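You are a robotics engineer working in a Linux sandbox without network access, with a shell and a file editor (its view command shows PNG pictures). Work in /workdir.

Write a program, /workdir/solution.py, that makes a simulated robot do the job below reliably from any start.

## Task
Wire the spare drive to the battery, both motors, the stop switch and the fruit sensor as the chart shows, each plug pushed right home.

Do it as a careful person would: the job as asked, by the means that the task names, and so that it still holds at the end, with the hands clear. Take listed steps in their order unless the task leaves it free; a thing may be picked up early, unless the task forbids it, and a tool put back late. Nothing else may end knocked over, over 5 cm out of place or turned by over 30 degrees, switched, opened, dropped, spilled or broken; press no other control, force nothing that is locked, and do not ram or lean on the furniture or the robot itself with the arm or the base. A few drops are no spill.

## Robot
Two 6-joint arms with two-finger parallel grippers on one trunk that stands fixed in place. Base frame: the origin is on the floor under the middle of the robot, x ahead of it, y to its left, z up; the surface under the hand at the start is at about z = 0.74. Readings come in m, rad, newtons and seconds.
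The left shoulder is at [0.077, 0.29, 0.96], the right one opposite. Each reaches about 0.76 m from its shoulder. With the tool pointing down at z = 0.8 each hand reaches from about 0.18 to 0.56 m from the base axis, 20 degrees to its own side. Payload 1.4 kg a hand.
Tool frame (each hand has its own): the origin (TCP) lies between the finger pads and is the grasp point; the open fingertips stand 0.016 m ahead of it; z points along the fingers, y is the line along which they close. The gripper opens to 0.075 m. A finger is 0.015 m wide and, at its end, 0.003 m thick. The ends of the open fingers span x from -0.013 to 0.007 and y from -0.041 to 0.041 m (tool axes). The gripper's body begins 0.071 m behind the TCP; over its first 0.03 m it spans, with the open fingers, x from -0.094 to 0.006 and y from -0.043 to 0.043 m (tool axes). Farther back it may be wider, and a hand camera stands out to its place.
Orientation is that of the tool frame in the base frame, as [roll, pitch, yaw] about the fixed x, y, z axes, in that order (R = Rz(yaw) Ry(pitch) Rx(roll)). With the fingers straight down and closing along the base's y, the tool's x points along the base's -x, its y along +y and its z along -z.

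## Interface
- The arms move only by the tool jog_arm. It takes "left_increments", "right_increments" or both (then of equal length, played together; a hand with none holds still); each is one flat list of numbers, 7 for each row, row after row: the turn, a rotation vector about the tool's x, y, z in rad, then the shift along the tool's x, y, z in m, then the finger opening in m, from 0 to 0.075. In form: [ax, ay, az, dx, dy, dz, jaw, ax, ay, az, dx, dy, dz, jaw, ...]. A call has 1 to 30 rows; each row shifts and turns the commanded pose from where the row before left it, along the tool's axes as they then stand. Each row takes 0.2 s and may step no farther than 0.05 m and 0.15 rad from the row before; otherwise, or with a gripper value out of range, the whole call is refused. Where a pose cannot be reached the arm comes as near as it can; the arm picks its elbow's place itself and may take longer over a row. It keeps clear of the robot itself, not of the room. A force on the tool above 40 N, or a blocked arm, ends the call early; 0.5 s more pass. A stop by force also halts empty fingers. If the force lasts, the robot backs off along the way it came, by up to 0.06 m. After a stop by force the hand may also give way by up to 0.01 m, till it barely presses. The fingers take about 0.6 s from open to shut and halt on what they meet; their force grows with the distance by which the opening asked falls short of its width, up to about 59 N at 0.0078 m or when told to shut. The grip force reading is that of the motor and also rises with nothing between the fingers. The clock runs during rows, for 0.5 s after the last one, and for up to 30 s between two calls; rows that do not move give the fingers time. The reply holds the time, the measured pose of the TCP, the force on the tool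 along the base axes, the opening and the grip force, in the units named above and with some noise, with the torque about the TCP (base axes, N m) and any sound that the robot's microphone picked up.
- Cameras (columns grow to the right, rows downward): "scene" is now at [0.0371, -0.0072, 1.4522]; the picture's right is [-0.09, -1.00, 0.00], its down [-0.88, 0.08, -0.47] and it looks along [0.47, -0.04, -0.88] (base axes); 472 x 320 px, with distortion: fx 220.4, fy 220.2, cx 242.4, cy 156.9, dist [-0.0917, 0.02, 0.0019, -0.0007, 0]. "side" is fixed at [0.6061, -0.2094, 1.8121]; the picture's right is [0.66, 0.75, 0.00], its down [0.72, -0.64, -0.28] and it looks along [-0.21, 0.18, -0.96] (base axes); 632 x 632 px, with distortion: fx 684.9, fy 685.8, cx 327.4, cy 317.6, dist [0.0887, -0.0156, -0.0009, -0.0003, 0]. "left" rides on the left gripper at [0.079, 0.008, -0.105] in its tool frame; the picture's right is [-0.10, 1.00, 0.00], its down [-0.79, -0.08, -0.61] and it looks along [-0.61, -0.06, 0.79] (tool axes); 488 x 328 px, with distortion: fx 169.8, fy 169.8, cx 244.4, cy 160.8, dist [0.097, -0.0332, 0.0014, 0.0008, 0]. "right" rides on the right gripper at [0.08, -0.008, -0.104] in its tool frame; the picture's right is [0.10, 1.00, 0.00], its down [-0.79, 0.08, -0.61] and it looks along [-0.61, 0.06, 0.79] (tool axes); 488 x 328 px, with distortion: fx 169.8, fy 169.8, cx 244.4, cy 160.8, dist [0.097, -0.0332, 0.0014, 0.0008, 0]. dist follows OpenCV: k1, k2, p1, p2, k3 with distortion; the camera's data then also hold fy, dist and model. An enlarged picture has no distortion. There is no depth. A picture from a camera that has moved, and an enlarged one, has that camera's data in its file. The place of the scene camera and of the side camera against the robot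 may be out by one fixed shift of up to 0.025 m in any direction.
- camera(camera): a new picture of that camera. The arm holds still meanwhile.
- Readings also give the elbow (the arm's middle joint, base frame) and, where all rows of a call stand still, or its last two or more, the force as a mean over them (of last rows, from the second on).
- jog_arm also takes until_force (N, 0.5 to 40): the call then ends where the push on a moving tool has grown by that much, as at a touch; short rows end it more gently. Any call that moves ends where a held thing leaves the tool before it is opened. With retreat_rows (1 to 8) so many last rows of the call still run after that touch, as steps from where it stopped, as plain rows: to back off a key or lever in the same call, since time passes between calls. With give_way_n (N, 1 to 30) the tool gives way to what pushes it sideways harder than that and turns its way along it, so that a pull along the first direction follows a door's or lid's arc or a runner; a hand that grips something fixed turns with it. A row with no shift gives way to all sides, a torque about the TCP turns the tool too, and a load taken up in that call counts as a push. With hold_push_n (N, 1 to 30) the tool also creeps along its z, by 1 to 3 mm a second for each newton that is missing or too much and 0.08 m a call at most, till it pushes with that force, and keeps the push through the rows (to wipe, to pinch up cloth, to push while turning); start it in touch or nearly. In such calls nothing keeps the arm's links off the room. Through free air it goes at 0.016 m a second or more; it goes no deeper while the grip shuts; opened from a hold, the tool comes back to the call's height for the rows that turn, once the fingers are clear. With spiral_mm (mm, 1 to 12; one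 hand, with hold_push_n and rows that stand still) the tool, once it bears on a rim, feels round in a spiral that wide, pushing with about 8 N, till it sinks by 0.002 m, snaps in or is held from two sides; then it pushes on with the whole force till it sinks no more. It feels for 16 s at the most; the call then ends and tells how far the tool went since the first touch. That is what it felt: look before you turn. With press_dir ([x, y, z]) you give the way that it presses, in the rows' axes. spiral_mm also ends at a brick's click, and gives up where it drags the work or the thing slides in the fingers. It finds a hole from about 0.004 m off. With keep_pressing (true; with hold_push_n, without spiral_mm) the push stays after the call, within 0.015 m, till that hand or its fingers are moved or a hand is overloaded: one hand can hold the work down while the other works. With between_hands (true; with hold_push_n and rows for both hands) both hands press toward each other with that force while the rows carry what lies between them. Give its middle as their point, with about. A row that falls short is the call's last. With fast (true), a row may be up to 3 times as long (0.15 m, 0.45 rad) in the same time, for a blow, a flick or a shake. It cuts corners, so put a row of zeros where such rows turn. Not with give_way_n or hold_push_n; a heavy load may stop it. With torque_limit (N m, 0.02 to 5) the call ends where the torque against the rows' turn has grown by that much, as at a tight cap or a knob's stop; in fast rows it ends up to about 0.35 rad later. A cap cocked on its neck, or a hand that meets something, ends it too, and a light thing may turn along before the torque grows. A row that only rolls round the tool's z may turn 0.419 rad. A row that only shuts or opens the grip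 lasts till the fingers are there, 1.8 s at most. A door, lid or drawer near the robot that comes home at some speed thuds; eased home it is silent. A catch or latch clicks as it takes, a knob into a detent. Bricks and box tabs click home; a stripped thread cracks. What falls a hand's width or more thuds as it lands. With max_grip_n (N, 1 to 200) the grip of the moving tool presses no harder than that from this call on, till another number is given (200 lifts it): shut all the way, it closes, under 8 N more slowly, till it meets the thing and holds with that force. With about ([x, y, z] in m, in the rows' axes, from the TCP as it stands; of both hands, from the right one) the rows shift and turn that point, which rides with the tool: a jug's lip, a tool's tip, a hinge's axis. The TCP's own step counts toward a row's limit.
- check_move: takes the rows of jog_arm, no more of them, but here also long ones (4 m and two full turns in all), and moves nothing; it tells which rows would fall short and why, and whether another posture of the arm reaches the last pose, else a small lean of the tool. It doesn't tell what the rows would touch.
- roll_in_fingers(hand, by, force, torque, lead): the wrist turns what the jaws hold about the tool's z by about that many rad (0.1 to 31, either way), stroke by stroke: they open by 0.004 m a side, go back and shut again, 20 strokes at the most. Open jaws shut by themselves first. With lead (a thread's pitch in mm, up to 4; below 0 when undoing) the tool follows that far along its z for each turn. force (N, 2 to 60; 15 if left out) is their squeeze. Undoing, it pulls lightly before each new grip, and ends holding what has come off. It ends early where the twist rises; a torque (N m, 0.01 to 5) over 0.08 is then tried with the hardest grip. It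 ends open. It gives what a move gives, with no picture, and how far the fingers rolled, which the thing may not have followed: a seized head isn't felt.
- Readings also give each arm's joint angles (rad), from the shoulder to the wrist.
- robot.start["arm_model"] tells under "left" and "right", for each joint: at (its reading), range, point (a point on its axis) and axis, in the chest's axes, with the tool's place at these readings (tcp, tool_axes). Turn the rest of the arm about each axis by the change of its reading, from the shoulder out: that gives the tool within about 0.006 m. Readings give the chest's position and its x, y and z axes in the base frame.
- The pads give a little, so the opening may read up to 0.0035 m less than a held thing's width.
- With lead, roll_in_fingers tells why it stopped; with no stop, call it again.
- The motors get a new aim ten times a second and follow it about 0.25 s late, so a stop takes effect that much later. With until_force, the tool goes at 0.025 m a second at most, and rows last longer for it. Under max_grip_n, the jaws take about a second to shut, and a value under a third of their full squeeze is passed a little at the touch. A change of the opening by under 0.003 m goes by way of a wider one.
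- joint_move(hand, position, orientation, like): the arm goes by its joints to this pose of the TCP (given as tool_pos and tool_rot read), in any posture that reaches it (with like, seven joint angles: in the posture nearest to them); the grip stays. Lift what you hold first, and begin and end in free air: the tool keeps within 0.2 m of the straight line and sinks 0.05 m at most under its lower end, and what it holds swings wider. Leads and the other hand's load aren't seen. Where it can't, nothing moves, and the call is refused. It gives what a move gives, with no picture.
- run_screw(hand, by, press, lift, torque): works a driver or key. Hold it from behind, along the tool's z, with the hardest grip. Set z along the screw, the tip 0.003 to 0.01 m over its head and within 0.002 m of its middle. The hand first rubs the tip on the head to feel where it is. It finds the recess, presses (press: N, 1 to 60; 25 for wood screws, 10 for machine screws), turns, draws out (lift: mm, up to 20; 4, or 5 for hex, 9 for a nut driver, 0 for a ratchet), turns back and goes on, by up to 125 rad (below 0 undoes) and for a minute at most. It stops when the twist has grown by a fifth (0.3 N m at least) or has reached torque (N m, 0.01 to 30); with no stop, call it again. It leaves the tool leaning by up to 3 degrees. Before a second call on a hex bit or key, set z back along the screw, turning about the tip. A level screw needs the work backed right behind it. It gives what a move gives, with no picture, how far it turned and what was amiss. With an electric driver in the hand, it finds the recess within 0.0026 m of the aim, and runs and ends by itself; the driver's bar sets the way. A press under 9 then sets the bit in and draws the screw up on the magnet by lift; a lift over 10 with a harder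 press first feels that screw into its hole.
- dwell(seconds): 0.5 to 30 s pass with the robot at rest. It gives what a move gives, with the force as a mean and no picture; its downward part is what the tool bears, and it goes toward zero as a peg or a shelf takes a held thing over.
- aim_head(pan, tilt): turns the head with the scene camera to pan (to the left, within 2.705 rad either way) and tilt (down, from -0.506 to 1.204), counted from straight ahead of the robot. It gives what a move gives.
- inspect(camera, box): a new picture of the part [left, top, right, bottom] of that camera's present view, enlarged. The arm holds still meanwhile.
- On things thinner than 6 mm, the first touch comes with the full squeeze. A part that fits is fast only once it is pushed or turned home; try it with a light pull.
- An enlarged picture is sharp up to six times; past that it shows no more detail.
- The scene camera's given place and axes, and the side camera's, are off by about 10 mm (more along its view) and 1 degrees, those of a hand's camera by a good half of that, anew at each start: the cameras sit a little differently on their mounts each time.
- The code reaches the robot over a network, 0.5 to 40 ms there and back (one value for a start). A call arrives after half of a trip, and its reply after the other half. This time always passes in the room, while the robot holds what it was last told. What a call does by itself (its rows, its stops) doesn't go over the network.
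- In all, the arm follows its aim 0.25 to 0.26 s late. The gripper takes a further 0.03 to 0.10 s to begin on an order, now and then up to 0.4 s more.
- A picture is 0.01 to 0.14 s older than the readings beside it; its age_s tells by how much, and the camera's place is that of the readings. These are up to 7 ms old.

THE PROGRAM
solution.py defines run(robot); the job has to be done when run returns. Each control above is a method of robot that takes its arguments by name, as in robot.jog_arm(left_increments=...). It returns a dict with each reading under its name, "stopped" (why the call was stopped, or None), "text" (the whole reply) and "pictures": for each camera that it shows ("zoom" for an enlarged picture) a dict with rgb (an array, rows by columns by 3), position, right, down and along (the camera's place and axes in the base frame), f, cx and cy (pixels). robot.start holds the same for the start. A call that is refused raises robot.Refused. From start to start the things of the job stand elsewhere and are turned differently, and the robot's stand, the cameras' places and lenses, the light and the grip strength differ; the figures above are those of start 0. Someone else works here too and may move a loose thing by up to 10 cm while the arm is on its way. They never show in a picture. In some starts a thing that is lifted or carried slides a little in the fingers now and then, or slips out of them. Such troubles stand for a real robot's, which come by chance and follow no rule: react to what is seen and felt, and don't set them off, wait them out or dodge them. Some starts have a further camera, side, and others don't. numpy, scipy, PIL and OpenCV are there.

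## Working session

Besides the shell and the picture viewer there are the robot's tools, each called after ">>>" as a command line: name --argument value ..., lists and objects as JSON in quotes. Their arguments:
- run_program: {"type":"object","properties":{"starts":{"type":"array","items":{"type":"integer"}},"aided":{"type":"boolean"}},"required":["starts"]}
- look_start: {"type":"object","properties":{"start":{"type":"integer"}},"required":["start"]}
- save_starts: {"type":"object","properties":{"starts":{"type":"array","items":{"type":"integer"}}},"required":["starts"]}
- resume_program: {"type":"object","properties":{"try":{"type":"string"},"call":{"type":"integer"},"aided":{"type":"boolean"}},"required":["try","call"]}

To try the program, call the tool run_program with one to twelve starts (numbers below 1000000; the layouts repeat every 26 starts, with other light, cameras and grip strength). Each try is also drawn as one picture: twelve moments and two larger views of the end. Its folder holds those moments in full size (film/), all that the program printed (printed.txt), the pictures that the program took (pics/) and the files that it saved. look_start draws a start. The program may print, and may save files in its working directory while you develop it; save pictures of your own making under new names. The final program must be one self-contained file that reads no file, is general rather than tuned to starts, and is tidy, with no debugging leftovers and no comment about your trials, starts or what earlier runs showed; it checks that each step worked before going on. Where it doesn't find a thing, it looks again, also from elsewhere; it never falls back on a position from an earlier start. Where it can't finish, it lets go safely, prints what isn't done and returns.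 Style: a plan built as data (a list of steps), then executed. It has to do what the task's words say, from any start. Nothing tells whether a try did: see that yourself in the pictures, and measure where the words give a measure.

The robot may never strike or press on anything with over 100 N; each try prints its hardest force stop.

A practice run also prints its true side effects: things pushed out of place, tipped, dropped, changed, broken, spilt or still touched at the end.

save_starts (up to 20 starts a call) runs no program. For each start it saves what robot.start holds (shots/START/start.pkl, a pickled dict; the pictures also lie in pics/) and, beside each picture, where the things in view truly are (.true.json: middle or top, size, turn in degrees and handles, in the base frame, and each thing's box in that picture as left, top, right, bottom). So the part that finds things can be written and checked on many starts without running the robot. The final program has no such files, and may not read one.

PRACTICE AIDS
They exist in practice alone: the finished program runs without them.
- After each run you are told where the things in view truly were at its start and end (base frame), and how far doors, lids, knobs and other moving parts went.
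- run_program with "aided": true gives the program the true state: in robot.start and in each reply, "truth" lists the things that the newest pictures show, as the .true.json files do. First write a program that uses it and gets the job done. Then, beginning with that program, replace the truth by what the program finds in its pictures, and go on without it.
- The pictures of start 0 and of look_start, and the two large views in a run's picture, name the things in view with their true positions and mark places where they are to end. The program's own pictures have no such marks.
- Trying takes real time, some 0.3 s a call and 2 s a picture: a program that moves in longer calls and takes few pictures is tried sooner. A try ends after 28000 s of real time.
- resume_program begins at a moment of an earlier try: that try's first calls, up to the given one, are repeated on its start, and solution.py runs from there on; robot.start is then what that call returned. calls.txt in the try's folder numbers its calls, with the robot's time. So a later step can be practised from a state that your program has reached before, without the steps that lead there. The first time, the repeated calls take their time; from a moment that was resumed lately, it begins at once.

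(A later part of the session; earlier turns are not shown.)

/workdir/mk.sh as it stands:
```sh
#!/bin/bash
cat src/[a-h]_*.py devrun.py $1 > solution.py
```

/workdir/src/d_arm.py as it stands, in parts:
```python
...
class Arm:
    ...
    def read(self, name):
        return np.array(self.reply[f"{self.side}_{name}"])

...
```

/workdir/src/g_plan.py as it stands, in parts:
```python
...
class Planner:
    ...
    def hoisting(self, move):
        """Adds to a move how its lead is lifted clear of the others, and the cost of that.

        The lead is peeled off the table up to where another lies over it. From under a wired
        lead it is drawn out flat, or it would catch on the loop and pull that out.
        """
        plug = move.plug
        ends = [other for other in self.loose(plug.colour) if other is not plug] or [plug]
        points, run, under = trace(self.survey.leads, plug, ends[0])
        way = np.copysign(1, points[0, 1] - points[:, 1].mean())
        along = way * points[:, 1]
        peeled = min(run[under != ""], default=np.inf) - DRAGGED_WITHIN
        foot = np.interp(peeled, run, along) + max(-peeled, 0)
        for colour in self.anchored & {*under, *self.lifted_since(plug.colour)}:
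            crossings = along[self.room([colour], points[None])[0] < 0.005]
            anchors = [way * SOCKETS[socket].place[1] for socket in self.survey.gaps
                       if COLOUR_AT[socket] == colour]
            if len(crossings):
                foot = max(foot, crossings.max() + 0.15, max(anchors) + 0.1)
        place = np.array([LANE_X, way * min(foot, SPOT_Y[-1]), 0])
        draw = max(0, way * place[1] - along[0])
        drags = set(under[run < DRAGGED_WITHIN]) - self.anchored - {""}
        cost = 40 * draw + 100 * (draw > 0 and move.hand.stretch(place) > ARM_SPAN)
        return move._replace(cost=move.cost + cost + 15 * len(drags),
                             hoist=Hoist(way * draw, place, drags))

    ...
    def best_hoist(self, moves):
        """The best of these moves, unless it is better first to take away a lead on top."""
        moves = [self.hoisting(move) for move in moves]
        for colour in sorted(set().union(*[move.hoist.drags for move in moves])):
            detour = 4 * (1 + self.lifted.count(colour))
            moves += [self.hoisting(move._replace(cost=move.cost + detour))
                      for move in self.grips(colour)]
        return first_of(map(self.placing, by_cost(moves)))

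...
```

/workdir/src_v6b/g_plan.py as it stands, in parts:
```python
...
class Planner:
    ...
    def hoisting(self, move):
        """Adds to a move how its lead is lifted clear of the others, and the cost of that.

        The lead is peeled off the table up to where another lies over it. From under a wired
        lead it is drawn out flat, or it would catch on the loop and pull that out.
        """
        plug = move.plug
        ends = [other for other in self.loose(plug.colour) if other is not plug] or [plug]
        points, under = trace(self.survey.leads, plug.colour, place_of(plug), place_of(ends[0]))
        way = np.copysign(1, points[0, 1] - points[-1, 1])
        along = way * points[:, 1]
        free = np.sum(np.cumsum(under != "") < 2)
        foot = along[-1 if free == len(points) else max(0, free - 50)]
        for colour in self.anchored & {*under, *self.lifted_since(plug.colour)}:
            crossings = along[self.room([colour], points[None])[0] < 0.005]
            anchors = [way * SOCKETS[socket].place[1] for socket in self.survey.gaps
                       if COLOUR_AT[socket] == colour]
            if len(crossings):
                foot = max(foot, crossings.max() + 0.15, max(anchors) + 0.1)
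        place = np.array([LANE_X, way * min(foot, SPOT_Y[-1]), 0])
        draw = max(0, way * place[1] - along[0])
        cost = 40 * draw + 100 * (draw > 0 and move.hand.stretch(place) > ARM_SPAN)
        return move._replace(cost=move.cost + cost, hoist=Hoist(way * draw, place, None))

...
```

View /workdir/v/a.png

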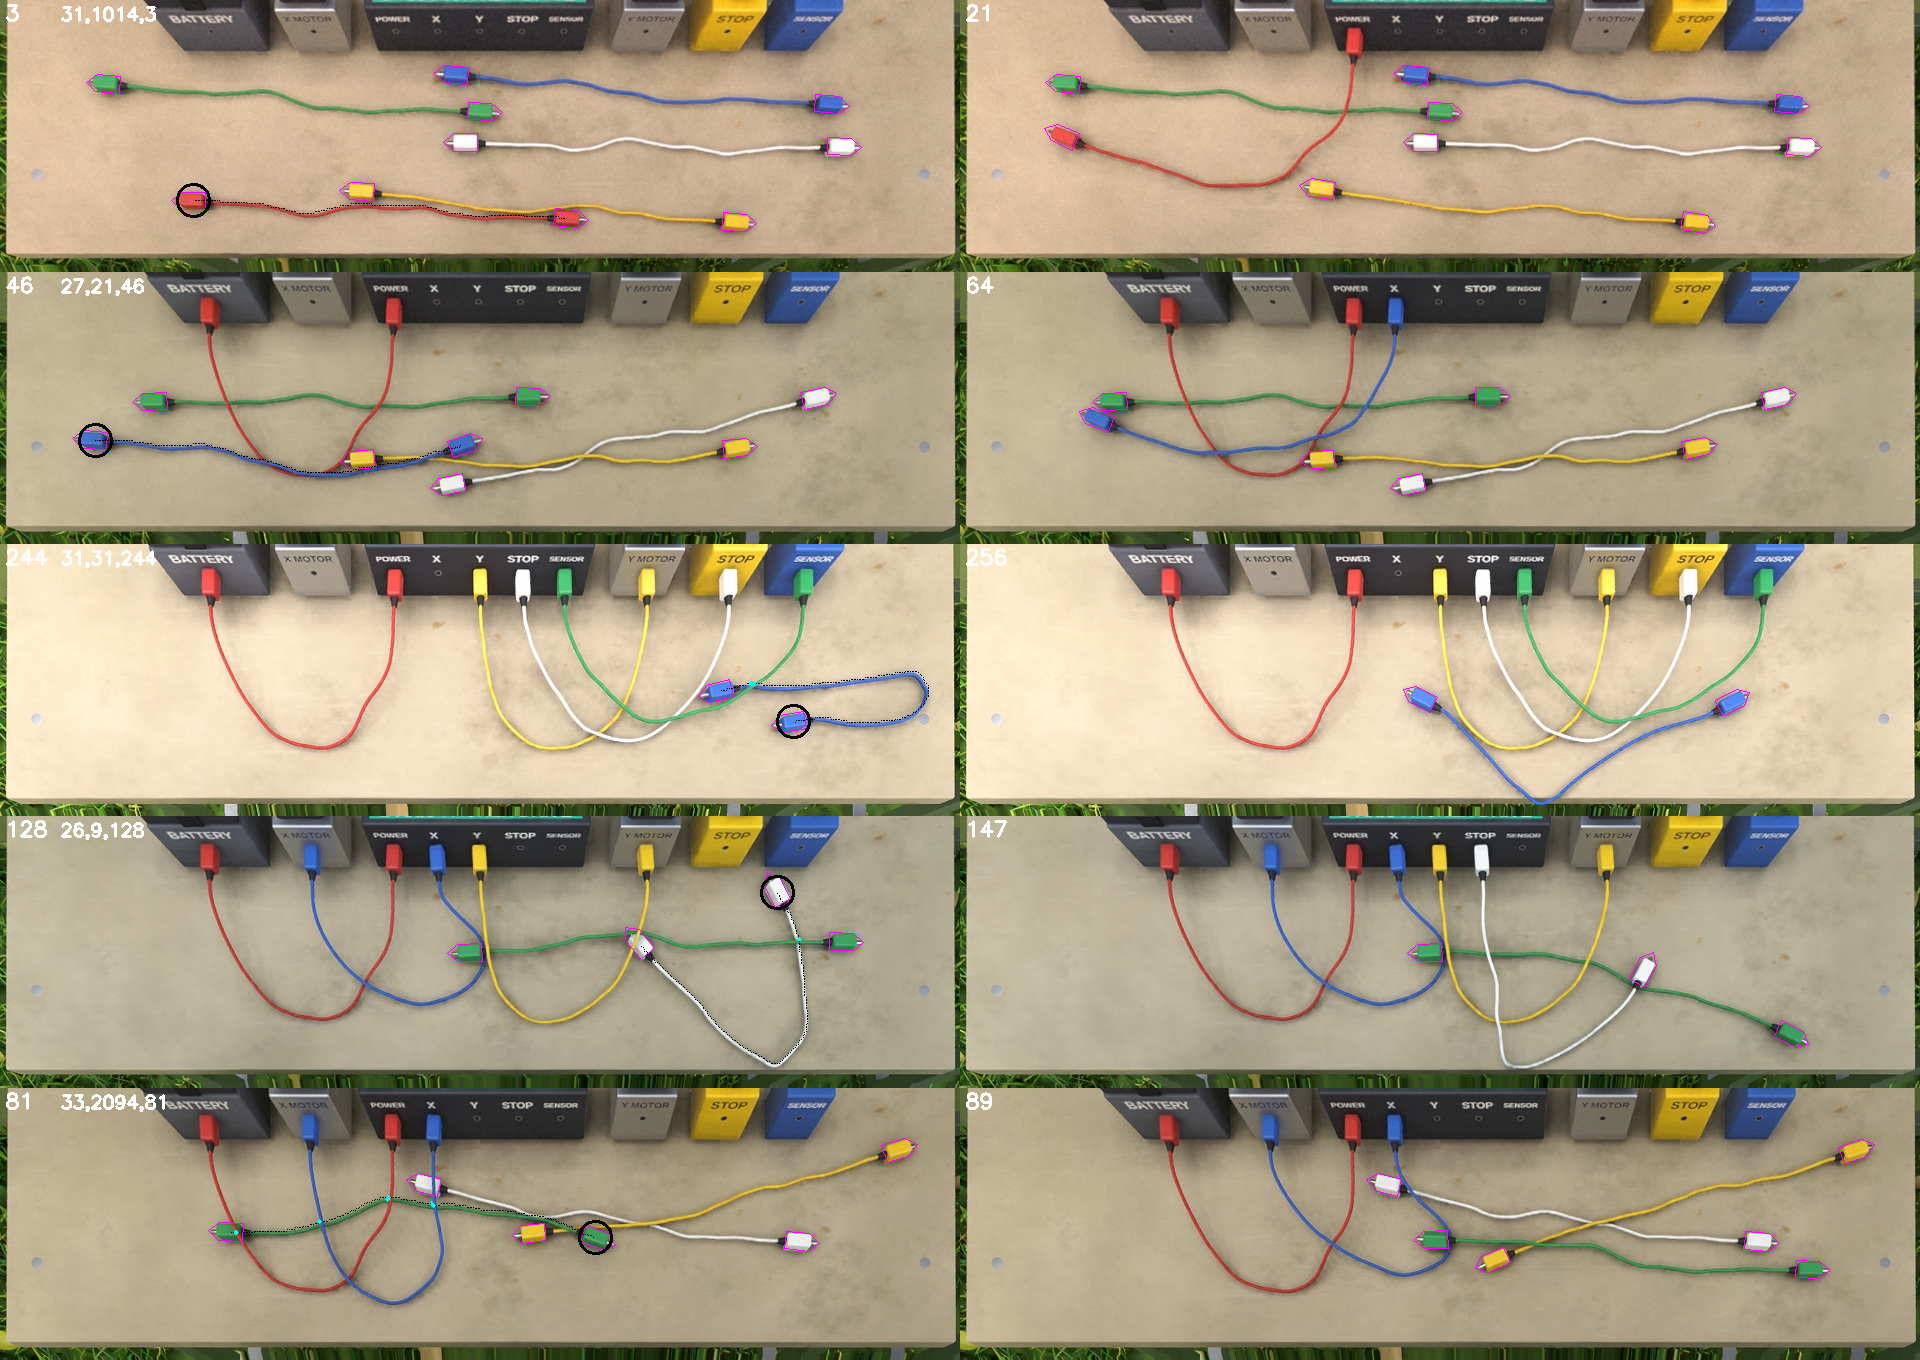

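```bash
cd /workdir && python - <<'E'
def sub(f,a,b):
    s=open(f).read();assert s.count(a)==1,(f,a,s.count(a));open(f,'w').write(s.replace(a,b))
f='src/g_plan.py'
sub(f,'''np.copysign(1, points[0, 1] - points[:, 1].mean())''','''np.copysign(1, points[0, 1] - points[-1, 1])''')
sub(f,'detour = 4 * (1 + self.lifted.count(colour))','detour = 1 + self.lifted.count(colour) ** 2')
E
(python t47.py 33 31 25 > o1.txt 2>&1 &) ; python t47.py 26 27 > o2.txt 2>&1; sleep 40; cat o1.txt o2.txt
```

```text
33 2089 75 lay_down right green y-149 g3.7 [   0 -150] => lay_down right white y-401 g0.0 [ 0 36] 
33 2089 83 insert right yellow y61 g0.0 [   0 -284] => insert right yellow y61 g0.0 [   0 -400] 
33 2089 128 insert right white y-370 g1.5 [   0 -384] => lay_down right green y-515 g1.5 [   0 -328] 
33 2094 38 insert left blue y175 g3.9 [  0 158] => lay_down right green y-153 g2.5 [0 0] 
33 2094 81 lay_down right green y-143 g5.0 [   0 -144] => lay_down right green y-143 g5.0 [   0 -100] 
33 2095 73 lay_down left green y425 g1.0 [ 72 498] => lay_down right white y-390 g4.6 [  0 -94] 
33 2096 73 lay_down right blue y-254 g1.5 [   0 -254] => lay_down right blue y-254 g1.5 [   0 -105] 
33 2096 103 lay_down right blue y-243 g1.5 [   0 -244] => lay_down right blue y-243 g1.5 [  0 -95] 
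31 31 198 insert right green y-486 g1.5 [   0 -486] => insert right green y-22 g1.5 [134 110] 
31 1014 3 insert left red y358 g0.0 [ 0 40] => insert left red y358 g0.0 [   0 -106] 
25 1 46 insert left blue y205 g0.0 [   0 -132] => insert left blue y205 g0.0 [   0 -246] 
    dry 25 4 3 insert left red y-163 g0.0 [  0 294] ['2mm 2deg step 0.18', '0mm 0deg step 0.38', '0mm 0deg step 0.16']
25 6 90 lay_down right green y-364 g0.0 [  0 -74] => lay_down right green y-364 g0.0 [ 0 96] 
25 9 85 lay_down right green y-149 g3.7 [   0 -150] => lay_down right white y-401 g0.0 [ 0 36] 
25 9 93 lay_down right green y23 g1.2 [   0 -328] => lay_down right green y23 g1.2 [   0 -438] 
159
26 9 75 lay_down right green y-149 g3.7 [   0 -150] => lay_down right white y-401 g0.0 [ 0 34] 
26 9 91 insert right yellow y-402 g0.0 [   0 -402] => insert right yellow y61 g0.0 [   0 -179] 
26 9 128 insert right white y-371 g0.0 [   0 -372] => lay_down right green y-451 g0.0 [   0 -356] 
26 13 122 insert right white y-342 g0.0 [ -12 -354] => lay_down right green y-470 g0.0 [   0 -354] 
26 14 38 insert left blue y175 g2.2 [  0 156] => lay_down right green y-152 g2.5 [0 0] 
26 15 73 lay_down right green y-40 g4.9 [-56 -96] => lay_down right white y-390 g0.8 [  0 -96] 
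26 18 3 insert left red y295 g0.8 [  0 -44] => insert left red y295 g0.8 [   0 -162] 
26 19 3 insert left red y356 g0.8 [ 0 10] => insert left red y356 g0.8 [   0 -106] 
27 21 46 insert left blue y481 g0.8 [  0 150] => insert left blue y481 g0.8 [ 0 24] 
27 21 156 insert right white y-415 g1.5 [   0 -416] => insert right white y-415 g1.5 [   0 -330] 
27 25 129 insert right white y-359 g1.9 [   0 -358] => lay_down right green y-466 g0.0 [   0 -362] 
27 26 3 insert left red y358 g0.0 [ 0 32] => insert left red y358 g0.0 [   0 -106] 
27 28 82 lay_down right green y-49 g2.5 [ -58 -108] => lay_down right white y-442 g0.0 [ 0 24] 
27 28 90 insert right yellow y-417 g0.0 [  -8 -426] => lay_down right white y-566 g2.5 [   0 -520] 
27 28 149 insert right white y-524 g0.0 [   0 -348] => insert right white y-524 g0.0 [   0 -178] 
142
```

```bash
cd /workdir && python mkfinal.py && cp solution.py final_v2.py && ./mk.sh && python -c "import ast;ast.parse(open('solution.py').read())"
```

```text
once: []
long: [] lines 1752
```

>>> run_program --starts '[3129,3134,3135,3136,3122,3133,3145,3120,3124,3126,3127,3128]'

```text
start 3129: the program ran to its end; ended at 852 s after 735 calls; force stops 1, the hardest at 40 N; side effects: none; picture: runs/034_start3129/film.png
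truly, at the start (base frame, m): red lead middle [0.282, 0.217, 0.743]; red plug middle [0.286, 0.45, 0.748], turned 88.0 degrees; red plug middle [0.281, -0.016, 0.748], turned 81.0 degrees; blue lead middle [0.423, -0.021, 0.745]; blue plug middle [0.416, 0.209, 0.748], turned -116.0 degrees; blue plug middle [0.422, -0.252, 0.748], turned -91.0 degrees; yellow lead middle [0.283, -0.121, 0.743]; yellow plug middle [0.262, 0.111, 0.748], turned 109.0 degrees; yellow plug middle [0.304, -0.352, 0.748], turned 127.0 degrees; white lead middle [0.385, -0.121, 0.743]; white plug middle [0.42, 0.106, 0.748], turned 132.0 degrees; white plug middle [0.404, -0.351, 0.748], turned 110.0 degrees; green lead middle [0.363, 0.132, 0.743]; green plug middle [0.384, 0.364, 0.748], turned -73.0 degrees; green plug middle [0.346, -0.1, 0.748], turned -60.0 degrees
truly, at the end (base frame, m): red lead middle [0.356, 0.259, 0.76]; red plug middle [0.469, 0.151, 0.78], turned -102.0 degrees; red plug middle [0.47, 0.37, 0.78], turned 90.0 degrees; blue lead middle [0.36, 0.14, 0.767]; blue plug middle [0.469, 0.247, 0.78], turned 92.0 degrees; blue plug middle [0.469, 0.099, 0.78], turned -141.0 degrees; yellow lead middle [0.354, -0.05, 0.759]; yellow plug middle [0.469, 0.05, 0.78], turned -91.0 degrees; yellow plug middle [0.469, -0.149, 0.78], turned -87.0 degrees; white lead middle [0.359, -0.127, 0.762]; white plug middle [0.469, -0.245, 0.78], turned 91.0 degrees; white plug middle [0.469, -0.001, 0.78], turned -86.0 degrees; green lead middle [0.367, -0.192, 0.765]; green plug middle [0.469, -0.335, 0.781], turned 90.0 degrees; green plug middle [0.469, -0.051, 0.78], turned -75.0 degrees
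moves RRBBBBggYyyYgWWGG cpu 56 calls 735 ['blue lead: the fingers did not shut on the blue plug ', 'blue lead: stopped in row 3 (left hand): the arm was ', 'green lead: stopped in row 3 (right hand): the force ', 'All ten plugs are home.']

start 3134: the program ran to its end; ended at 713 s after 613 calls; force stops 0; side effects: none; picture: runs/034_start3134/film.png
truly, at the start (base frame, m): red lead middle [0.322, 0.192, 0.743]; red plug middle [0.309, 0.424, 0.748], turned 141.0 degrees; red plug middle [0.335, -0.041, 0.748], turned 57.0 degrees; blue lead middle [0.441, 0.055, 0.744]; blue plug middle [0.371, 0.275, 0.748], turned -149.0 degrees; blue plug middle [0.524, -0.16, 0.748], turned 29.0 degrees; yellow lead middle [0.455, -0.195, 0.744]; yellow plug middle [0.413, 0.033, 0.748], turned -119.0 degrees; yellow plug middle [0.516, -0.42, 0.748], turned 107.0 degrees; white lead middle [0.436, -0.066, 0.743]; white plug middle [0.473, 0.164, 0.748], turned -78.0 degrees; white plug middle [0.403, -0.294, 0.748], turned -95.0 degrees; green lead middle [0.401, 0.178, 0.744]; green plug middle [0.415, 0.41, 0.748], turned -168.0 degrees; green plug middle [0.389, -0.053, 0.748], turned 27.0 degrees
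truly, at the end (base frame, m): red lead middle [0.408, 0.315, 0.764]; red plug middle [0.519, 0.2, 0.78], turned 133.0 degrees; red plug middle [0.519, 0.42, 0.78], turned 91.0 degrees; blue lead middle [0.4, 0.218, 0.76]; blue plug middle [0.519, 0.151, 0.78], turned 124.0 degrees; blue plug middle [0.52, 0.298, 0.781], turned 90.0 degrees; yellow lead middle [0.455, 0.047, 0.765]; yellow plug middle [0.519, 0.101, 0.78], turned 87.0 degrees; yellow plug middle [0.519, -0.098, 0.78], turned -94.0 degrees; white lead middle [0.41, -0.074, 0.762]; white plug middle [0.519, -0.196, 0.78], turned 92.0 degrees; white plug middle [0.519, 0.049, 0.78], turned 25.0 degrees; green lead middle [0.417, -0.143, 0.765]; green plug middle [0.519, -0.285, 0.781], turned 90.0 degrees; green plug middle [0.519, -0.001, 0.78], turned -86.0 degrees
moves RRgBBYyYWWGG cpu 46 calls 613 ['All ten plugs are home.']

start 3135: the program ran to its end; ended at 822 s after 689 calls; force stops 0; side effects: none; picture: runs/034_start3135/film.png
truly, at the start (base frame, m): red lead middle [0.406, 0.201, 0.743]; red plug middle [0.402, 0.431, 0.748], turned -91.0 degrees; red plug middle [0.399, -0.03, 0.748], turned -100.0 degrees; blue lead middle [0.417, 0.051, 0.745]; blue plug middle [0.354, 0.273, 0.748], turned 5.0 degrees; blue plug middle [0.469, -0.176, 0.748], turned -110.0 degrees; yellow lead middle [0.384, -0.161, 0.743]; yellow plug middle [0.372, 0.071, 0.748], turned 113.0 degrees; yellow plug middle [0.396, -0.393, 0.748], turned 150.0 degrees; white lead middle [0.459, -0.059, 0.743]; white plug middle [0.49, 0.171, 0.748], turned 55.0 degrees; white plug middle [0.426, -0.29, 0.748], turned 54.0 degrees; green lead middle [0.506, 0.292, 0.743]; green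 plug middle [0.504, 0.525, 0.748], turned -1.0 degrees; green plug middle [0.505, 0.06, 0.748], turned -14.0 degrees
truly, at the end (base frame, m): red lead middle [0.406, 0.311, 0.759]; red plug middle [0.519, 0.201, 0.78], turned 92.0 degrees; red plug middle [0.519, 0.419, 0.78], turned -44.0 degrees; blue lead middle [0.399, 0.222, 0.761]; blue plug middle [0.519, 0.298, 0.781], turned -89.0 degrees; blue plug middle [0.519, 0.151, 0.78], turned -80.0 degrees; yellow lead middle [0.405, 0.003, 0.759]; yellow plug middle [0.519, -0.099, 0.78], turned 93.0 degrees; yellow plug middle [0.52, 0.1, 0.78], turned 83.0 degrees; white lead middle [0.412, -0.072, 0.759]; white plug middle [0.52, 0.05, 0.78], turned -83.0 degrees; white plug middle [0.519, -0.195, 0.781], turned -89.0 degrees; green lead middle [0.419, -0.142, 0.766]; green plug middle [0.519, -0.285, 0.781], turned 10.0 degrees; green plug middle [0.519, 0.0, 0.781], turned 91.0 degrees
moves RRBBwgwgYYWWGG cpu 51 calls 689 ['All ten plugs are home.']

start 3136: the program ran to its end; ended at 708 s after 621 calls; force stops 0; side effects: none; picture: runs/034_start3136/film.png
truly, at the start (base frame, m): red lead middle [0.399, 0.098, 0.743]; red plug middle [0.414, 0.33, 0.748], turned 134.0 degrees; red plug middle [0.383, -0.135, 0.748], turned 50.0 degrees; blue lead middle [0.48, -0.203, 0.743]; blue plug middle [0.478, 0.029, 0.748], turned 44.0 degrees; blue plug middle [0.484, -0.436, 0.748], turned 125.0 degrees; yellow lead middle [0.322, -0.252, 0.743]; yellow plug middle [0.331, -0.02, 0.748], turned 107.0 degrees; yellow plug middle [0.313, -0.485, 0.748], turned 145.0 degrees; white lead middle [0.394, -0.266, 0.743]; white plug middle [0.414, -0.034, 0.748], turned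 77.0 degrees; white plug middle [0.373, -0.498, 0.748], turned 46.0 degrees; green lead middle [0.444, 0.164, 0.743]; green plug middle [0.43, 0.396, 0.748], turned 68.0 degrees; green plug middle [0.458, -0.069, 0.748], turned 72.0 degrees
truly, at the end (base frame, m): red lead middle [0.407, 0.158, 0.759]; red plug middle [0.519, 0.27, 0.781], turned -89.0 degrees; red plug middle [0.519, 0.051, 0.78], turned 89.0 degrees; blue lead middle [0.399, 0.073, 0.762]; blue plug middle [0.519, 0.149, 0.78], turned -93.0 degrees; blue plug middle [0.519, 0.001, 0.78], turned 83.0 degrees; yellow lead middle [0.403, -0.147, 0.759]; yellow plug middle [0.518, -0.248, 0.78], turned 90.0 degrees; yellow plug middle [0.519, -0.051, 0.78], turned -88.0 degrees; white lead middle [0.409, -0.224, 0.762]; white plug middle [0.519, -0.345, 0.78], turned 89.0 degrees; white plug middle [0.519, -0.101, 0.78], turned -79.0 degrees; green lead middle [0.416, -0.294, 0.766]; green plug middle [0.519, -0.434, 0.78], turned -142.0 degrees; green plug middle [0.519, -0.151, 0.78], turned -5.0 degrees
moves RRbBBgYYWWGG cpu 49 calls 621 ['All ten plugs are home.']

start 3122: the program ran to its end; ended at 922 s after 801 calls; force stops 1, the hardest at 40 N; side effects: none; picture: runs/034_start3122/film.png
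truly, at the start (base frame, m): red lead middle [0.311, 0.096, 0.743]; red plug middle [0.347, 0.326, 0.748], turned 129.0 degrees; red plug middle [0.274, -0.134, 0.748], turned 45.0 degrees; blue lead middle [0.432, -0.252, 0.743]; blue plug middle [0.428, -0.019, 0.748], turned 44.0 degrees; blue plug middle [0.436, -0.484, 0.748], turned 125.0 degrees; yellow lead middle [0.3, -0.283, 0.743]; yellow plug middle [0.3, -0.05, 0.748], turned 110.0 degrees; yellow plug middle [0.301, -0.515, 0.748], turned 147.0 degrees; white lead middle [0.367, -0.308, 0.743]; white plug middle [0.37, -0.075, 0.748], turned 81.0 degrees; white plug middle [0.363, -0.541, 0.748], turned 50.0 degrees; green lead middle [0.426, 0.071, 0.743]; green plug middle [0.449, 0.303, 0.748], turned 59.0 degrees; green plug middle [0.403, -0.16, 0.748], turned 63.0 degrees
truly, at the end (base frame, m): red lead middle [0.361, 0.096, 0.76]; red plug middle [0.468, -0.001, 0.78], turned -83.0 degrees; red plug middle [0.469, 0.22, 0.78], turned 90.0 degrees; blue lead middle [0.374, -0.027, 0.76]; blue plug middle [0.469, 0.097, 0.78], turned -86.0 degrees; blue plug middle [0.469, -0.051, 0.78], turned 94.0 degrees; yellow lead middle [0.412, -0.27, 0.783]; yellow plug middle [0.469, -0.101, 0.78], turned 126.0 degrees; yellow plug middle [0.469, -0.299, 0.78], turned -87.0 degrees; white lead middle [0.365, -0.293, 0.766]; white plug middle [0.469, -0.394, 0.78], turned 88.0 degrees; white plug middle [0.469, -0.151, 0.78], turned -110.0 degrees; green lead middle [0.416, -0.351, 0.78]; green plug middle [0.469, -0.483, 0.78], turned -95.0 degrees; green plug middle [0.469, -0.201, 0.78], turned -24.0 degrees
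moves RRbBBgYYWWGgGyyyY cpu 61 calls 801 ['yellow lead: the right arm falls short.', 'green lead: stopped in row 1 (right hand): the force ', 'yellow lead: the fingers did not shut on the yellow p', 'All ten plugs are home.']

start 3133: the program ran to its end; ended at 710 s after 622 calls; force stops 0; side effects: none; picture: runs/034_start3133/film.png
truly, at the start (base frame, m): red lead middle [0.339, 0.211, 0.743]; red plug middle [0.331, 0.443, 0.748], turned 139.0 degrees; red plug middle [0.346, -0.022, 0.748], turned 55.0 degrees; blue lead middle [0.425, -0.201, 0.743]; blue plug middle [0.435, 0.032, 0.748], turned 63.0 degrees; blue plug middle [0.427, -0.434, 0.748], turned 99.0 degrees; yellow lead middle [0.355, -0.273, 0.743]; yellow plug middle [0.309, -0.045, 0.748], turned 108.0 degrees; yellow plug middle [0.4, -0.501, 0.748], turned 133.0 degrees; white lead middle [0.403, -0.111, 0.743]; white plug middle [0.421, 0.12, 0.748], turned 93.0 degrees; white plug middle [0.389, -0.344, 0.748], turned 68.0 degrees; green lead middle [0.4, 0.158, 0.743]; green plug middle [0.409, 0.391, 0.748], turned 75.0 degrees; green plug middle [0.374, -0.073, 0.748], turned 65.0 degrees
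truly, at the end (base frame, m): red lead middle [0.36, 0.199, 0.76]; red plug middle [0.469, 0.099, 0.78], turned -77.0 degrees; red plug middle [0.469, 0.32, 0.78], turned 90.0 degrees; blue lead middle [0.351, 0.116, 0.76]; blue plug middle [0.469, 0.05, 0.78], turned -94.0 degrees; blue plug middle [0.47, 0.198, 0.78], turned 90.0 degrees; yellow lead middle [0.356, -0.106, 0.759]; yellow plug middle [0.469, 0.0, 0.779], turned 52.0 degrees; yellow plug middle [0.47, -0.198, 0.78], turned -89.0 degrees; white lead middle [0.359, -0.174, 0.763]; white plug middle [0.469, -0.295, 0.781], turned 90.0 degrees; white plug middle [0.469, -0.051, 0.78], turned 79.0 degrees; green lead middle [0.366, -0.242, 0.766]; green plug middle [0.469, -0.384, 0.781], turned 88.0 degrees; green plug middle [0.469, -0.101, 0.78], turned 57.0 degrees
moves RRBBgYYgWWGG cpu 45 calls 622 ['All ten plugs are home.']

start 3145: the program ran to its end; ended at 725 s after 610 calls; force stops 0; side effects: none; picture: runs/034_start3145/film.png
truly, at the start (base frame, m): red lead middle [0.342, 0.138, 0.744]; red plug middle [0.361, 0.367, 0.748], turned -91.0 degrees; red plug middle [0.339, -0.094, 0.748], turned -48.0 degrees; blue lead middle [0.439, -0.152, 0.743]; blue plug middle [0.456, 0.08, 0.748], turned 39.0 degrees; blue plug middle [0.423, -0.385, 0.748], turned 120.0 degrees; yellow lead middle [0.307, -0.088, 0.743]; yellow plug middle [0.297, 0.145, 0.748], turned 102.0 degrees; yellow plug middle [0.316, -0.32, 0.748], turned -161.0 degrees; white lead middle [0.411, -0.078, 0.743]; white plug middle [0.434, 0.154, 0.748], turned 77.0 degrees; white plug middle [0.388, -0.309, 0.748], turned 46.0 degrees; green lead middle [0.343, 0.211, 0.743]; green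 plug middle [0.391, 0.437, 0.748], turned -78.0 degrees; green plug middle [0.283, -0.013, 0.748], turned -113.0 degrees; wiring chart middle [0.709, 0.033, 0.873], turned -85.0 degrees
truly, at the end (base frame, m): red lead middle [0.358, 0.258, 0.758]; red plug middle [0.47, 0.37, 0.78], turned -90.0 degrees; red plug middle [0.469, 0.151, 0.78], turned 77.0 degrees; blue lead middle [0.367, 0.134, 0.759]; blue plug middle [0.469, 0.099, 0.78], turned -70.0 degrees; blue plug middle [0.469, 0.248, 0.78], turned 91.0 degrees; yellow lead middle [0.355, -0.051, 0.759]; yellow plug middle [0.469, -0.149, 0.78], turned 179.0 degrees; yellow plug middle [0.469, 0.049, 0.78], turned -90.0 degrees; white lead middle [0.359, -0.127, 0.762]; white plug middle [0.47, -0.245, 0.78], turned 90.0 degrees; white plug middle [0.469, -0.001, 0.78], turned -93.0 degrees; green lead middle [0.366, -0.194, 0.765]; green plug middle [0.47, -0.335, 0.781], turned 90.0 degrees; green plug middle [0.469, -0.051, 0.78], turned -95.0 degrees
moves RRBBggYYWWGG cpu 47 calls 610 ['All ten plugs are home.']

start 3120: the program ran to its end; ended at 646 s after 566 calls; force stops 0; side effects: none; picture: runs/034_start3120/film.png
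truly, at the start (base frame, m): red lead middle [0.282, 0.125, 0.743]; red plug middle [0.293, 0.357, 0.748], turned 135.0 degrees; red plug middle [0.271, -0.108, 0.748], turned 51.0 degrees; blue lead middle [0.432, -0.202, 0.743]; blue plug middle [0.451, 0.03, 0.748], turned 39.0 degrees; blue plug middle [0.414, -0.434, 0.748], turned 119.0 degrees; yellow lead middle [0.285, -0.085, 0.743]; yellow plug middle [0.304, 0.147, 0.748], turned 105.0 degrees; yellow plug middle [0.266, -0.317, 0.748], turned 143.0 degrees; white lead middle [0.363, -0.215, 0.743]; white plug middle [0.366, 0.018, 0.748], turned 82.0 degrees; white plug middle [0.36, -0.448, 0.748], turned 51.0 degrees; green lead middle [0.422, 0.232, 0.743]; green plug middle [0.439, 0.465, 0.748], turned 60.0 degrees; green plug middle [0.404, 0.0, 0.748], turned 64.0 degrees
truly, at the end (base frame, m): red lead middle [0.356, 0.21, 0.761]; red plug middle [0.469, 0.101, 0.78], turned -94.0 degrees; red plug middle [0.469, 0.32, 0.78], turned 90.0 degrees; blue lead middle [0.351, 0.115, 0.761]; blue plug middle [0.469, 0.051, 0.78], turned 99.0 degrees; blue plug middle [0.469, 0.198, 0.781], turned 89.0 degrees; yellow lead middle [0.354, -0.098, 0.76]; yellow plug middle [0.469, -0.001, 0.78], turned 93.0 degrees; yellow plug middle [0.469, -0.198, 0.781], turned -90.0 degrees; white lead middle [0.359, -0.174, 0.764]; white plug middle [0.469, -0.295, 0.781], turned 90.0 degrees; white plug middle [0.469, -0.051, 0.781], turned -68.0 degrees; green lead middle [0.367, -0.242, 0.766]; green plug middle [0.469, -0.385, 0.781], turned 89.0 degrees; green plug middle [0.469, -0.101, 0.78], turned -70.0 degrees
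moves RRBBgYYWWGG cpu 44 calls 566 ['All ten plugs are home.']

start 3124: the program ran to its end; ended at 764 s after 647 calls; force stops 0; side effects: none; picture: runs/034_start3124/film.png
truly, at the start (base frame, m): red lead middle [0.358, -0.034, 0.743]; red plug middle [0.398, 0.195, 0.748], turned 128.0 degrees; red plug middle [0.317, -0.263, 0.748], turned 44.0 degrees; blue lead middle [0.43, -0.154, 0.743]; blue plug middle [0.424, 0.078, 0.748], turned 45.0 degrees; blue plug middle [0.436, -0.387, 0.748], turned 125.0 degrees; yellow lead middle [0.348, -0.334, 0.743]; yellow plug middle [0.369, -0.102, 0.748], turned 104.0 degrees; yellow plug middle [0.326, -0.565, 0.748], turned 142.0 degrees; white lead middle [0.5, -0.27, 0.743]; white plug middle [0.497, -0.037, 0.748], turned 83.0 degrees; white plug middle [0.502, -0.502, 0.748], turned 52.0 degrees; green lead middle [0.511, 0.122, 0.743]; green plug middle [0.511, 0.355, 0.748], turned 64.0 degrees; green plug middle [0.51, -0.111, 0.748], turned 68.0 degrees
truly, at the end (base frame, m): red lead middle [0.408, 0.099, 0.759]; red plug middle [0.52, 0.22, 0.78], turned -90.0 degrees; red plug middle [0.519, 0.001, 0.78], turned -160.0 degrees; blue lead middle [0.408, 0.058, 0.762]; blue plug middle [0.519, 0.1, 0.78], turned -94.0 degrees; blue plug middle [0.519, -0.049, 0.78], turned -90.0 degrees; yellow lead middle [0.404, -0.199, 0.76]; yellow plug middle [0.519, -0.298, 0.781], turned 90.0 degrees; yellow plug middle [0.519, -0.101, 0.78], turned -85.0 degrees; white lead middle [0.409, -0.275, 0.763]; white plug middle [0.519, -0.395, 0.781], turned 90.0 degrees; white plug middle [0.519, -0.151, 0.78], turned 76.0 degrees; green lead middle [0.417, -0.339, 0.766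]; green plug middle [0.519, -0.2, 0.781], turned -157.0 degrees; green plug middle [0.519, -0.483, 0.78], turned -94.0 degrees
moves RRbBBggYYWWGG cpu 50 calls 647 ['All ten plugs are home.']

start 3126: the program ran to its end; ended at 716 s after 648 calls; force stops 0; side effects: none; picture: runs/034_start3126/film.png
truly, at the start (base frame, m): red lead middle [0.487, 0.014, 0.744]; red plug middle [0.473, 0.246, 0.748], turned -126.0 degrees; red plug middle [0.499, -0.216, 0.748], turned -91.0 degrees; blue lead middle [0.48, -0.214, 0.744]; blue plug middle [0.452, 0.015, 0.75], turned 8.0 degrees; blue plug middle [0.477, -0.447, 0.748], turned 164.0 degrees; yellow lead middle [0.367, -0.191, 0.743]; yellow plug middle [0.36, 0.041, 0.748], turned 111.0 degrees; yellow plug middle [0.374, -0.424, 0.748], turned 149.0 degrees; white lead middle [0.422, -0.274, 0.743]; white plug middle [0.415, -0.041, 0.748], turned 84.0 degrees; white plug middle [0.428, -0.507, 0.748], turned 53.0 degrees; green lead middle [0.49, 0.131, 0.743]; green plug middle [0.512, 0.359, 0.748], turned -104.0 degrees; green plug middle [0.456, -0.097, 0.748], turned 86.0 degrees
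truly, at the end (base frame, m): red lead middle [0.432, 0.127, 0.768]; red plug middle [0.52, 0.05, 0.78], turned 107.0 degrees; red plug middle [0.519, 0.269, 0.78], turned 92.0 degrees; blue lead middle [0.403, 0.066, 0.761]; blue plug middle [0.519, 0.149, 0.78], turned -94.0 degrees; blue plug middle [0.519, -0.001, 0.78], turned 125.0 degrees; yellow lead middle [0.404, -0.147, 0.76]; yellow plug middle [0.519, -0.248, 0.781], turned 90.0 degrees; yellow plug middle [0.519, -0.051, 0.78], turned 97.0 degrees; white lead middle [0.409, -0.225, 0.763]; white plug middle [0.519, -0.345, 0.781], turned 90.0 degrees; white plug middle [0.519, -0.101, 0.78], turned -103.0 degrees; green lead middle [0.416, -0.293, 0.765]; green plug middle [0.519, -0.434, 0.781], turned 87.0 degrees; green plug middle [0.519, -0.151, 0.78], turned -47.0 degrees
moves RRbBBbgYYWWGG cpu 49 calls 648 ['All ten plugs are home.']

start 3127: the program ran to its end; ended at 705 s after 626 calls; force stops 0; side effects: none; picture: runs/034_start3127/film.png
truly, at the start (base frame, m): red lead middle [0.341, 0.178, 0.743]; red plug middle [0.361, 0.41, 0.748], turned 78.0 degrees; red plug middle [0.334, -0.055, 0.748], turned 101.0 degrees; blue lead middle [0.499, -0.144, 0.743]; blue plug middle [0.486, 0.088, 0.748], turned 46.0 degrees; blue plug middle [0.512, -0.376, 0.748], turned 127.0 degrees; yellow lead middle [0.362, -0.082, 0.743]; yellow plug middle [0.363, 0.151, 0.748], turned 90.0 degrees; yellow plug middle [0.365, -0.315, 0.748], turned 106.0 degrees; white lead middle [0.403, -0.154, 0.743]; white plug middle [0.435, 0.076, 0.748], turned 72.0 degrees; white plug middle [0.382, -0.386, 0.748], turned 79.0 degrees; green lead middle [0.427, 0.141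, 0.743]; green plug middle [0.467, 0.37, 0.748], turned -59.0 degrees; green plug middle [0.39, -0.087, 0.748], turned -121.0 degrees
truly, at the end (base frame, m): red lead middle [0.405, 0.26, 0.761]; red plug middle [0.519, 0.151, 0.78], turned -80.0 degrees; red plug middle [0.519, 0.37, 0.78], turned 91.0 degrees; blue lead middle [0.401, 0.173, 0.76]; blue plug middle [0.519, 0.101, 0.78], turned -92.0 degrees; blue plug middle [0.519, 0.248, 0.78], turned 90.0 degrees; yellow lead middle [0.405, -0.049, 0.759]; yellow plug middle [0.519, -0.149, 0.78], turned 100.0 degrees; yellow plug middle [0.52, 0.05, 0.78], turned 78.0 degrees; white lead middle [0.409, -0.125, 0.762]; white plug middle [0.519, -0.245, 0.78], turned 90.0 degrees; white plug middle [0.519, -0.001, 0.78], turned 11.0 degrees; green lead middle [0.417, -0.192, 0.767]; green plug middle [0.519, -0.335, 0.781], turned 90.0 degrees; green plug middle [0.519, -0.051, 0.781], turned -8.0 degrees
moves RRBBgYYWWGG cpu 45 calls 626 ['All ten plugs are home.']

start 3128: the program ran to its end; ended at 704 s after 629 calls; force stops 0; side effects: none; picture: runs/034_start3128/film.png
truly, at the start (base frame, m): red lead middle [0.477, 0.11, 0.743]; red plug middle [0.487, 0.342, 0.748], turned 84.0 degrees; red plug middle [0.464, -0.123, 0.748], turned 70.0 degrees; blue lead middle [0.501, -0.228, 0.743]; blue plug middle [0.498, 0.005, 0.748], turned 44.0 degrees; blue plug middle [0.506, -0.461, 0.748], turned 125.0 degrees; yellow lead middle [0.35, -0.212, 0.743]; yellow plug middle [0.368, 0.02, 0.748], turned 105.0 degrees; yellow plug middle [0.333, -0.445, 0.748], turned 143.0 degrees; white lead middle [0.434, -0.211, 0.743]; white plug middle [0.429, 0.022, 0.748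], turned -35.0 degrees; white plug middle [0.438, -0.443, 0.748], turned 97.0 degrees; green lead middle [0.437, 0.219, 0.747]; green plug middle [0.446, 0.452, 0.748], turned 126.0 degrees; green plug middle [0.412, -0.011, 0.751], turned -100.0 degrees
truly, at the end (base frame, m): red lead middle [0.407, 0.209, 0.758]; red plug middle [0.519, 0.32, 0.78], turned -90.0 degrees; red plug middle [0.519, 0.101, 0.78], turned -172.0 degrees; blue lead middle [0.4, 0.118, 0.76]; blue plug middle [0.519, 0.051, 0.78], turned 79.0 degrees; blue plug middle [0.519, 0.199, 0.78], turned 88.0 degrees; yellow lead middle [0.404, -0.098, 0.76]; yellow plug middle [0.519, -0.198, 0.78], turned 90.0 degrees; yellow plug middle [0.519, -0.001, 0.78], turned -122.0 degrees; white lead middle [0.409, -0.172, 0.763]; white plug middle [0.519, -0.295, 0.781], turned 90.0 degrees; white plug middle [0.519, -0.051, 0.78], turned 111.0 degrees; green lead middle [0.416, -0.243, 0.764]; green plug middle [0.519, -0.101, 0.78], turned -89.0 degrees; green plug middle [0.519, -0.384, 0.781], turned -92.0 degrees
moves RRBBggYYWWGG cpu 45 calls 629 ['All ten plugs are home.']
```

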